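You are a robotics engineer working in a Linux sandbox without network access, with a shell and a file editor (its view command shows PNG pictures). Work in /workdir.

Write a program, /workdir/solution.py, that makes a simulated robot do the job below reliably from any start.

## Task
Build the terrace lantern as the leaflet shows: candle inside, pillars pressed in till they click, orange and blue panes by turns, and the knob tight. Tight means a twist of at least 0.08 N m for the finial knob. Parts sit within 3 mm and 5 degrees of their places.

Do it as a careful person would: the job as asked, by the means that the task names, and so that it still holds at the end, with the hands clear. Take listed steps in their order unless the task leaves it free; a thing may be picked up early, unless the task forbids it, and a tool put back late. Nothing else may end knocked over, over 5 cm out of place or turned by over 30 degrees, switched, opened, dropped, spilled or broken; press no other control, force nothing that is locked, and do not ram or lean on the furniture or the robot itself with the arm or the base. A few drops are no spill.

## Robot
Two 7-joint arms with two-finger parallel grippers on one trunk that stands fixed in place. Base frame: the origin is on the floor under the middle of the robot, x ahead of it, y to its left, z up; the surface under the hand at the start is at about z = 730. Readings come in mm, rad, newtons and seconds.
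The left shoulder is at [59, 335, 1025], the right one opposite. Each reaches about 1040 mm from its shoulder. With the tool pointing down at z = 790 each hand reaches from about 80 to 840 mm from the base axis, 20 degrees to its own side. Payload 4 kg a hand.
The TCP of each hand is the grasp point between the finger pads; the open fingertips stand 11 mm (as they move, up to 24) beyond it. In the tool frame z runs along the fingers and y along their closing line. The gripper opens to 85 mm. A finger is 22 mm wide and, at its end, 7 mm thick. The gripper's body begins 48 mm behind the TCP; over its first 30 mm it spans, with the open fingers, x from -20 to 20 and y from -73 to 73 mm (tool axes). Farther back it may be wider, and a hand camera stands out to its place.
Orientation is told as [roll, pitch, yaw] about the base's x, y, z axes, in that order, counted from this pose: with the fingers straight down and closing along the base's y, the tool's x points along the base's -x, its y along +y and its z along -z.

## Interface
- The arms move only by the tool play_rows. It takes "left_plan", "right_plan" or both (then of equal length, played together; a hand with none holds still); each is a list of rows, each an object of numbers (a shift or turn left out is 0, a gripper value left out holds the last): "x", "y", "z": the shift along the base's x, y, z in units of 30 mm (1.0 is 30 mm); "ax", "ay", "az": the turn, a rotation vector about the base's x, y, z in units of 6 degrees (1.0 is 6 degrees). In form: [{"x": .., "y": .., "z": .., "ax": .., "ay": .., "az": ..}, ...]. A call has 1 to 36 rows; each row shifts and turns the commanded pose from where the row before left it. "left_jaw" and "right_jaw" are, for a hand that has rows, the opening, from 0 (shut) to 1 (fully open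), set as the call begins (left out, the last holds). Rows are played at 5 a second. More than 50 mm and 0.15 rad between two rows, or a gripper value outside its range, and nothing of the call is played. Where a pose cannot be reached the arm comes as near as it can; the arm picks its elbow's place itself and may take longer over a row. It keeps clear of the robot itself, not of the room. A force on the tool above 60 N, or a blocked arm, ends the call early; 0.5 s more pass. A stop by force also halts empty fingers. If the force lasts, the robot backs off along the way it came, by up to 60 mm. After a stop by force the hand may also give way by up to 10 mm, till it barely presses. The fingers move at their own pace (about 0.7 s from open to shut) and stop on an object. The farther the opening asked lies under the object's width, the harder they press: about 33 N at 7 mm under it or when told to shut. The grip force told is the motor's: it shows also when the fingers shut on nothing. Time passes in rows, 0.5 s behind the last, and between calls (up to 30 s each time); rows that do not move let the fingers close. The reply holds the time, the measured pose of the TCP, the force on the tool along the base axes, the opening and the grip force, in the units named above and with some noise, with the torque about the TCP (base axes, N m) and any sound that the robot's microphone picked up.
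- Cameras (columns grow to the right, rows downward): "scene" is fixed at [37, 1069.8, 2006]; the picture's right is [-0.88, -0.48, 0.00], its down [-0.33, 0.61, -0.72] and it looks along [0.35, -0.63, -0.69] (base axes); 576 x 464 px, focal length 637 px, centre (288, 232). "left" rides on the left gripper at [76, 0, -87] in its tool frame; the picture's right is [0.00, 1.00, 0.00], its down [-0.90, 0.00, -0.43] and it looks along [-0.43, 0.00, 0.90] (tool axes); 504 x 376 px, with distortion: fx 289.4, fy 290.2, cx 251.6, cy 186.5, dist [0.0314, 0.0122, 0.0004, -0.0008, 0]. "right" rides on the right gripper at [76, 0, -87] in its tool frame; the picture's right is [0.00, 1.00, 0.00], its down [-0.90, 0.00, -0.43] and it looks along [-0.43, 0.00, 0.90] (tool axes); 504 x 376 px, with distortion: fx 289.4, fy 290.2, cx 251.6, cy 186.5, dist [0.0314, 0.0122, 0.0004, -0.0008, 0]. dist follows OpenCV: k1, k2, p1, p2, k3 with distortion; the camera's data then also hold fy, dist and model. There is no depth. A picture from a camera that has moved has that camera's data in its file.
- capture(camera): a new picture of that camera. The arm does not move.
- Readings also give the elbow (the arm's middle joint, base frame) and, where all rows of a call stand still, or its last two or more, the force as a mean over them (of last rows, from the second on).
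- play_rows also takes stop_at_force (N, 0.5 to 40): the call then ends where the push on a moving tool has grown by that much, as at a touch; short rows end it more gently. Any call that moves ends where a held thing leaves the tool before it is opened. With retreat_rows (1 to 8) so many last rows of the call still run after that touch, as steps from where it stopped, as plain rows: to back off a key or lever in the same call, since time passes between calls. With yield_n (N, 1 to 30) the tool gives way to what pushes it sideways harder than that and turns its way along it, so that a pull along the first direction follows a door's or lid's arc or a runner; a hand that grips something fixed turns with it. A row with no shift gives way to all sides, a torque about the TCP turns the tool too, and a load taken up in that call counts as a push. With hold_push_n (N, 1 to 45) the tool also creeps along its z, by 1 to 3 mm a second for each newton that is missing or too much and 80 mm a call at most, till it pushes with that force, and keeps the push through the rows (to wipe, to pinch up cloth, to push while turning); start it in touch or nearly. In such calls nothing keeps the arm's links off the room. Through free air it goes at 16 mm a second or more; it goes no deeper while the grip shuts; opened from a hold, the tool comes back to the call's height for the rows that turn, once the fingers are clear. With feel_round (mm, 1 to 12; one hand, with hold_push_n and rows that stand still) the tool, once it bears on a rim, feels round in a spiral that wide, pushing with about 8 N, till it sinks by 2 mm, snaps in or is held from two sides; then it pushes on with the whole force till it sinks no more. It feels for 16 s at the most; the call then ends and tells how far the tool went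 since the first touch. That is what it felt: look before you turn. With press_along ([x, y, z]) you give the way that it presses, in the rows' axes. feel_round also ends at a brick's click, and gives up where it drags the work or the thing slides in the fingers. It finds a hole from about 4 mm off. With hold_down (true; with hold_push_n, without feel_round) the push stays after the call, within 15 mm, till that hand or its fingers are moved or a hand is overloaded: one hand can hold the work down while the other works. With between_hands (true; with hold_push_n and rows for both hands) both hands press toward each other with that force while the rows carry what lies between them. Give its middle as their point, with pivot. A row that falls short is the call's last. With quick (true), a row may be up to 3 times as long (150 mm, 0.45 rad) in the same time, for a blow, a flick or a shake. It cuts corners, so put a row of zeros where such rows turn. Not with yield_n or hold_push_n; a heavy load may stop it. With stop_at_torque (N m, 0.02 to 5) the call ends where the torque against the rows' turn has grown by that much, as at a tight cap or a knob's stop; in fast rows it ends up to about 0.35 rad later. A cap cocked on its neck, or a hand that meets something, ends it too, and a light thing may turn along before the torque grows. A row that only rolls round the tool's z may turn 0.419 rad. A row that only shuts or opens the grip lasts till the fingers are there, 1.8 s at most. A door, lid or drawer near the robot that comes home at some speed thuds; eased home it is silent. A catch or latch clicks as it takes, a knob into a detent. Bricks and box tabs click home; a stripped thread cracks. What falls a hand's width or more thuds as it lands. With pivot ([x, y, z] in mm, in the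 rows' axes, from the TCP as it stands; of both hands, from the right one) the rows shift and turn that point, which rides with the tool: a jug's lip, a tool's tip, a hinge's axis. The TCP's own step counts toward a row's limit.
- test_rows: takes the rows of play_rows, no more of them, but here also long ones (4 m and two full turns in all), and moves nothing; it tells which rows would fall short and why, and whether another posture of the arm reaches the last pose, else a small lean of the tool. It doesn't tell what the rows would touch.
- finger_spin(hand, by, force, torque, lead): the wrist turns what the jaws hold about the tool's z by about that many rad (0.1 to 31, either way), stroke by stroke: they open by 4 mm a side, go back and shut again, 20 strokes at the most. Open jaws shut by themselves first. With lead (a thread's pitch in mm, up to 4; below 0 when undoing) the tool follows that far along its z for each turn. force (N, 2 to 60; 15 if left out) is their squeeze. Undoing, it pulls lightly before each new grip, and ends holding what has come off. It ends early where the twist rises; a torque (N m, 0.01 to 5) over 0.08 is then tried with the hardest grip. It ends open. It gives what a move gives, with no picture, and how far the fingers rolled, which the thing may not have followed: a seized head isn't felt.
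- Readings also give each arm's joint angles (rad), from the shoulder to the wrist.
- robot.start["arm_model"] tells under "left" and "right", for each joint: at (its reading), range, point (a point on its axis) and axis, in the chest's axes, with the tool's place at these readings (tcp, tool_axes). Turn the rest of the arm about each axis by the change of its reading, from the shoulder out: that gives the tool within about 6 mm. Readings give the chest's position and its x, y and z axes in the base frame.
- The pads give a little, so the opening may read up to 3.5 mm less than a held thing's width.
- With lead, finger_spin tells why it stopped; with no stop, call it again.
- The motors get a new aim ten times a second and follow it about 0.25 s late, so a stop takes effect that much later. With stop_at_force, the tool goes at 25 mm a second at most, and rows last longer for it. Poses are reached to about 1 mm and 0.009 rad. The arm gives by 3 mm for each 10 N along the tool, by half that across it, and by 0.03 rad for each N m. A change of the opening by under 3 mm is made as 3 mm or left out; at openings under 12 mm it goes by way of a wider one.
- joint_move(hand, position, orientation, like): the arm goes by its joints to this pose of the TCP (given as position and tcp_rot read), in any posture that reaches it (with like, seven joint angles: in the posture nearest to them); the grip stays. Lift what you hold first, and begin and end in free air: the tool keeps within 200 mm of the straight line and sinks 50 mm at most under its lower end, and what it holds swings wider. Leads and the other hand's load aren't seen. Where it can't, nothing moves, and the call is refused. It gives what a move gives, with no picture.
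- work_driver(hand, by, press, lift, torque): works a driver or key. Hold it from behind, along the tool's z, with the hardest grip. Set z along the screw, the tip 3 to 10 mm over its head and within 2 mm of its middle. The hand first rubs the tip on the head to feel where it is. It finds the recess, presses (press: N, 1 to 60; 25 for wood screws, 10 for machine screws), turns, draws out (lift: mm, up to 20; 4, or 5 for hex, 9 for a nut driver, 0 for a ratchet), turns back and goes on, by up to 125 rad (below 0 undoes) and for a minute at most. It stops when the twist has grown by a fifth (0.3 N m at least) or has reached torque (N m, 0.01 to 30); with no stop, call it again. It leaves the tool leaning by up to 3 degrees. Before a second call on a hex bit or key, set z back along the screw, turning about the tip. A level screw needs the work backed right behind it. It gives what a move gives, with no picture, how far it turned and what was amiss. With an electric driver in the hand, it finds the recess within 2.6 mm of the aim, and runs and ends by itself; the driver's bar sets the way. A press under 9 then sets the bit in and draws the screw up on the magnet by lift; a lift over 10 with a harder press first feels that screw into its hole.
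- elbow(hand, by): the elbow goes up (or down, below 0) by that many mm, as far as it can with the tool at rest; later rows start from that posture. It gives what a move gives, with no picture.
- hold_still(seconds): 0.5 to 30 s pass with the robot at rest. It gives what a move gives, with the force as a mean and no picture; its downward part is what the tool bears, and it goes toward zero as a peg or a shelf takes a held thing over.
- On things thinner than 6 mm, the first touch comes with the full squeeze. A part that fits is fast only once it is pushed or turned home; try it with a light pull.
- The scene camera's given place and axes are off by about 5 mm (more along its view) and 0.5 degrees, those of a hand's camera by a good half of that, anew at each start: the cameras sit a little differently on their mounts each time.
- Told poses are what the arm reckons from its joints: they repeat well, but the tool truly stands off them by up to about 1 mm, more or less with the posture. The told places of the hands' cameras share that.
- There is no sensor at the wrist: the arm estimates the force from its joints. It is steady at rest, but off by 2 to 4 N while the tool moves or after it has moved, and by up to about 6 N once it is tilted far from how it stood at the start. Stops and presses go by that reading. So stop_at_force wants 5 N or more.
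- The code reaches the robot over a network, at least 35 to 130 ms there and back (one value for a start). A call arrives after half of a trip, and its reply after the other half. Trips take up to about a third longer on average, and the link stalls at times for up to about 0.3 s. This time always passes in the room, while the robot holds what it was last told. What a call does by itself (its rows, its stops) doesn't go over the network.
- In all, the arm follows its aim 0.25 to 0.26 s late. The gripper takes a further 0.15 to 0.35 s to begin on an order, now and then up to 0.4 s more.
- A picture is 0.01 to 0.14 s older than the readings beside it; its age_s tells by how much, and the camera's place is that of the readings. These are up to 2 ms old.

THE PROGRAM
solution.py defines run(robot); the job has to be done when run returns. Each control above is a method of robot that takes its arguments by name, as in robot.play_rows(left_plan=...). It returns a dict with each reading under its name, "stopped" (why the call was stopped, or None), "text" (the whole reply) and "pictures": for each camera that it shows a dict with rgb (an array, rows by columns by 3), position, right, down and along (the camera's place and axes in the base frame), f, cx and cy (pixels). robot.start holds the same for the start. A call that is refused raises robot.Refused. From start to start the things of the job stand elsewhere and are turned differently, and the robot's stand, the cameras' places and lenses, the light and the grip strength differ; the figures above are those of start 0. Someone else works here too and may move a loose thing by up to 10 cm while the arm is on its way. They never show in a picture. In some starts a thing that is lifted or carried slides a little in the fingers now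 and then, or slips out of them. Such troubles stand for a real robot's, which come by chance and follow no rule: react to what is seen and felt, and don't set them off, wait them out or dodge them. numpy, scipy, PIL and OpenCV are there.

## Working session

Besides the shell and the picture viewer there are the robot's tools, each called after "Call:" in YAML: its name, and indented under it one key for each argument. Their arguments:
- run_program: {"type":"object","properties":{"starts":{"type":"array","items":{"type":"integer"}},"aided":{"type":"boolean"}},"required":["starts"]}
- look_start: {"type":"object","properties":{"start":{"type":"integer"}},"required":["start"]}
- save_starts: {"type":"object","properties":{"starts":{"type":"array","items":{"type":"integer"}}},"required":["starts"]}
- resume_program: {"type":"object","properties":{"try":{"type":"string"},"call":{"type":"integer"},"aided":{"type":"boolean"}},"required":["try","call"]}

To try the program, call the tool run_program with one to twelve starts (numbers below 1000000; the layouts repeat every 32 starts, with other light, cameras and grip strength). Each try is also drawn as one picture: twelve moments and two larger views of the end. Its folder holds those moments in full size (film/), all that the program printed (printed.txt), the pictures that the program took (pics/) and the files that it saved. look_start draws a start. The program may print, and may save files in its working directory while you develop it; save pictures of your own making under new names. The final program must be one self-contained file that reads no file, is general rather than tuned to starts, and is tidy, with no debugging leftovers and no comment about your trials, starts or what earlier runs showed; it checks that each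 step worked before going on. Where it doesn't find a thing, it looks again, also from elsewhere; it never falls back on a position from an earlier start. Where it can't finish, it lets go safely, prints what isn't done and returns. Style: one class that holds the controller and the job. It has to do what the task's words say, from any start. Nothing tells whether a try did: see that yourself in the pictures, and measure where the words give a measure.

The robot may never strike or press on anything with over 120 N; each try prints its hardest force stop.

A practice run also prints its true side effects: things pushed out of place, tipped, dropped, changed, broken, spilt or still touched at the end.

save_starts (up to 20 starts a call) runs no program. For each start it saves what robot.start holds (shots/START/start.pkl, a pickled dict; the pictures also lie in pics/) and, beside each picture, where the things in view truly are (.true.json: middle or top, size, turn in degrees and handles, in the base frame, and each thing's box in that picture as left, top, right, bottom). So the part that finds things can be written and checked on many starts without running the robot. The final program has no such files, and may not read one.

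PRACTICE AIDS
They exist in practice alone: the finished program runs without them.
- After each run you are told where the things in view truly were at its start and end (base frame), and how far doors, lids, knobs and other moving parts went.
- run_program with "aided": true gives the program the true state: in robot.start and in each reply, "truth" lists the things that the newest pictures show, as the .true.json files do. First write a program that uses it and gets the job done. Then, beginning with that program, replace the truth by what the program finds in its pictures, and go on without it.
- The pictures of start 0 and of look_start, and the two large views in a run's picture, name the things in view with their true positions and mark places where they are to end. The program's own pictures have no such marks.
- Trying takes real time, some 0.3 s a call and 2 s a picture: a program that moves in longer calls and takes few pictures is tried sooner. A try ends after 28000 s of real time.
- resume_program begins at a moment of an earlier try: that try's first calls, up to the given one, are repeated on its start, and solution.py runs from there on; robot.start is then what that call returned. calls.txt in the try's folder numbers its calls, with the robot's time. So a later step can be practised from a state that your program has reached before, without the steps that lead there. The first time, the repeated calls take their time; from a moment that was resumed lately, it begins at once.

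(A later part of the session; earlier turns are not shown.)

View /workdir/v/final_panes.png

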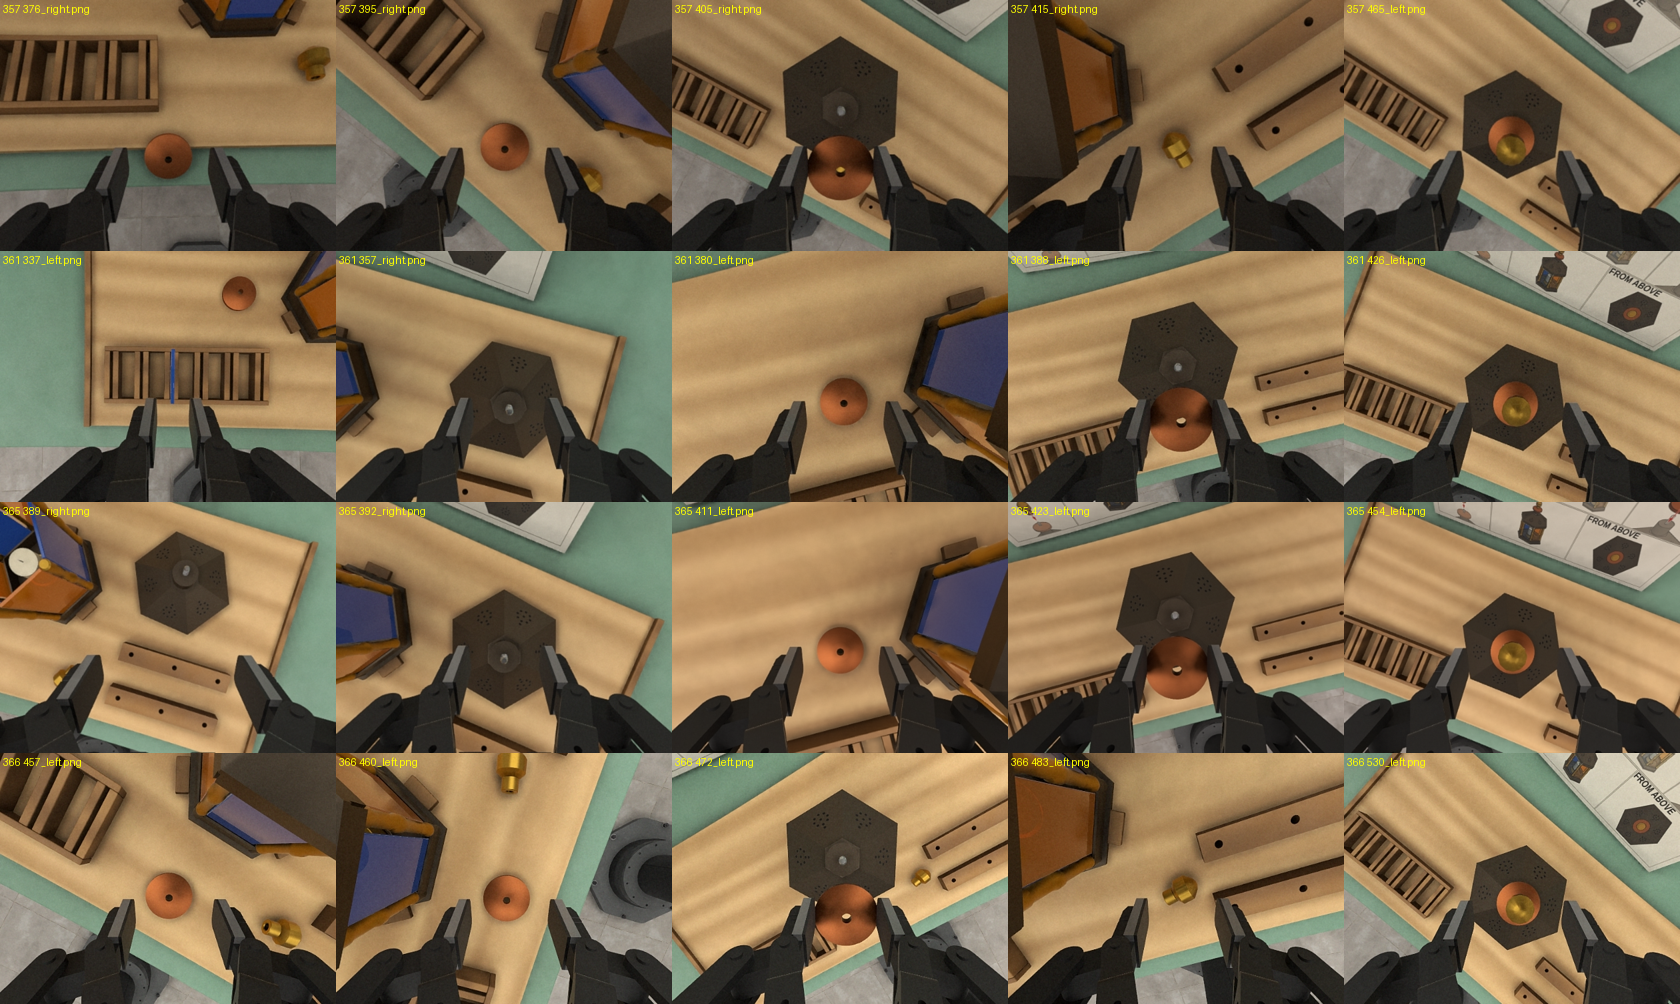

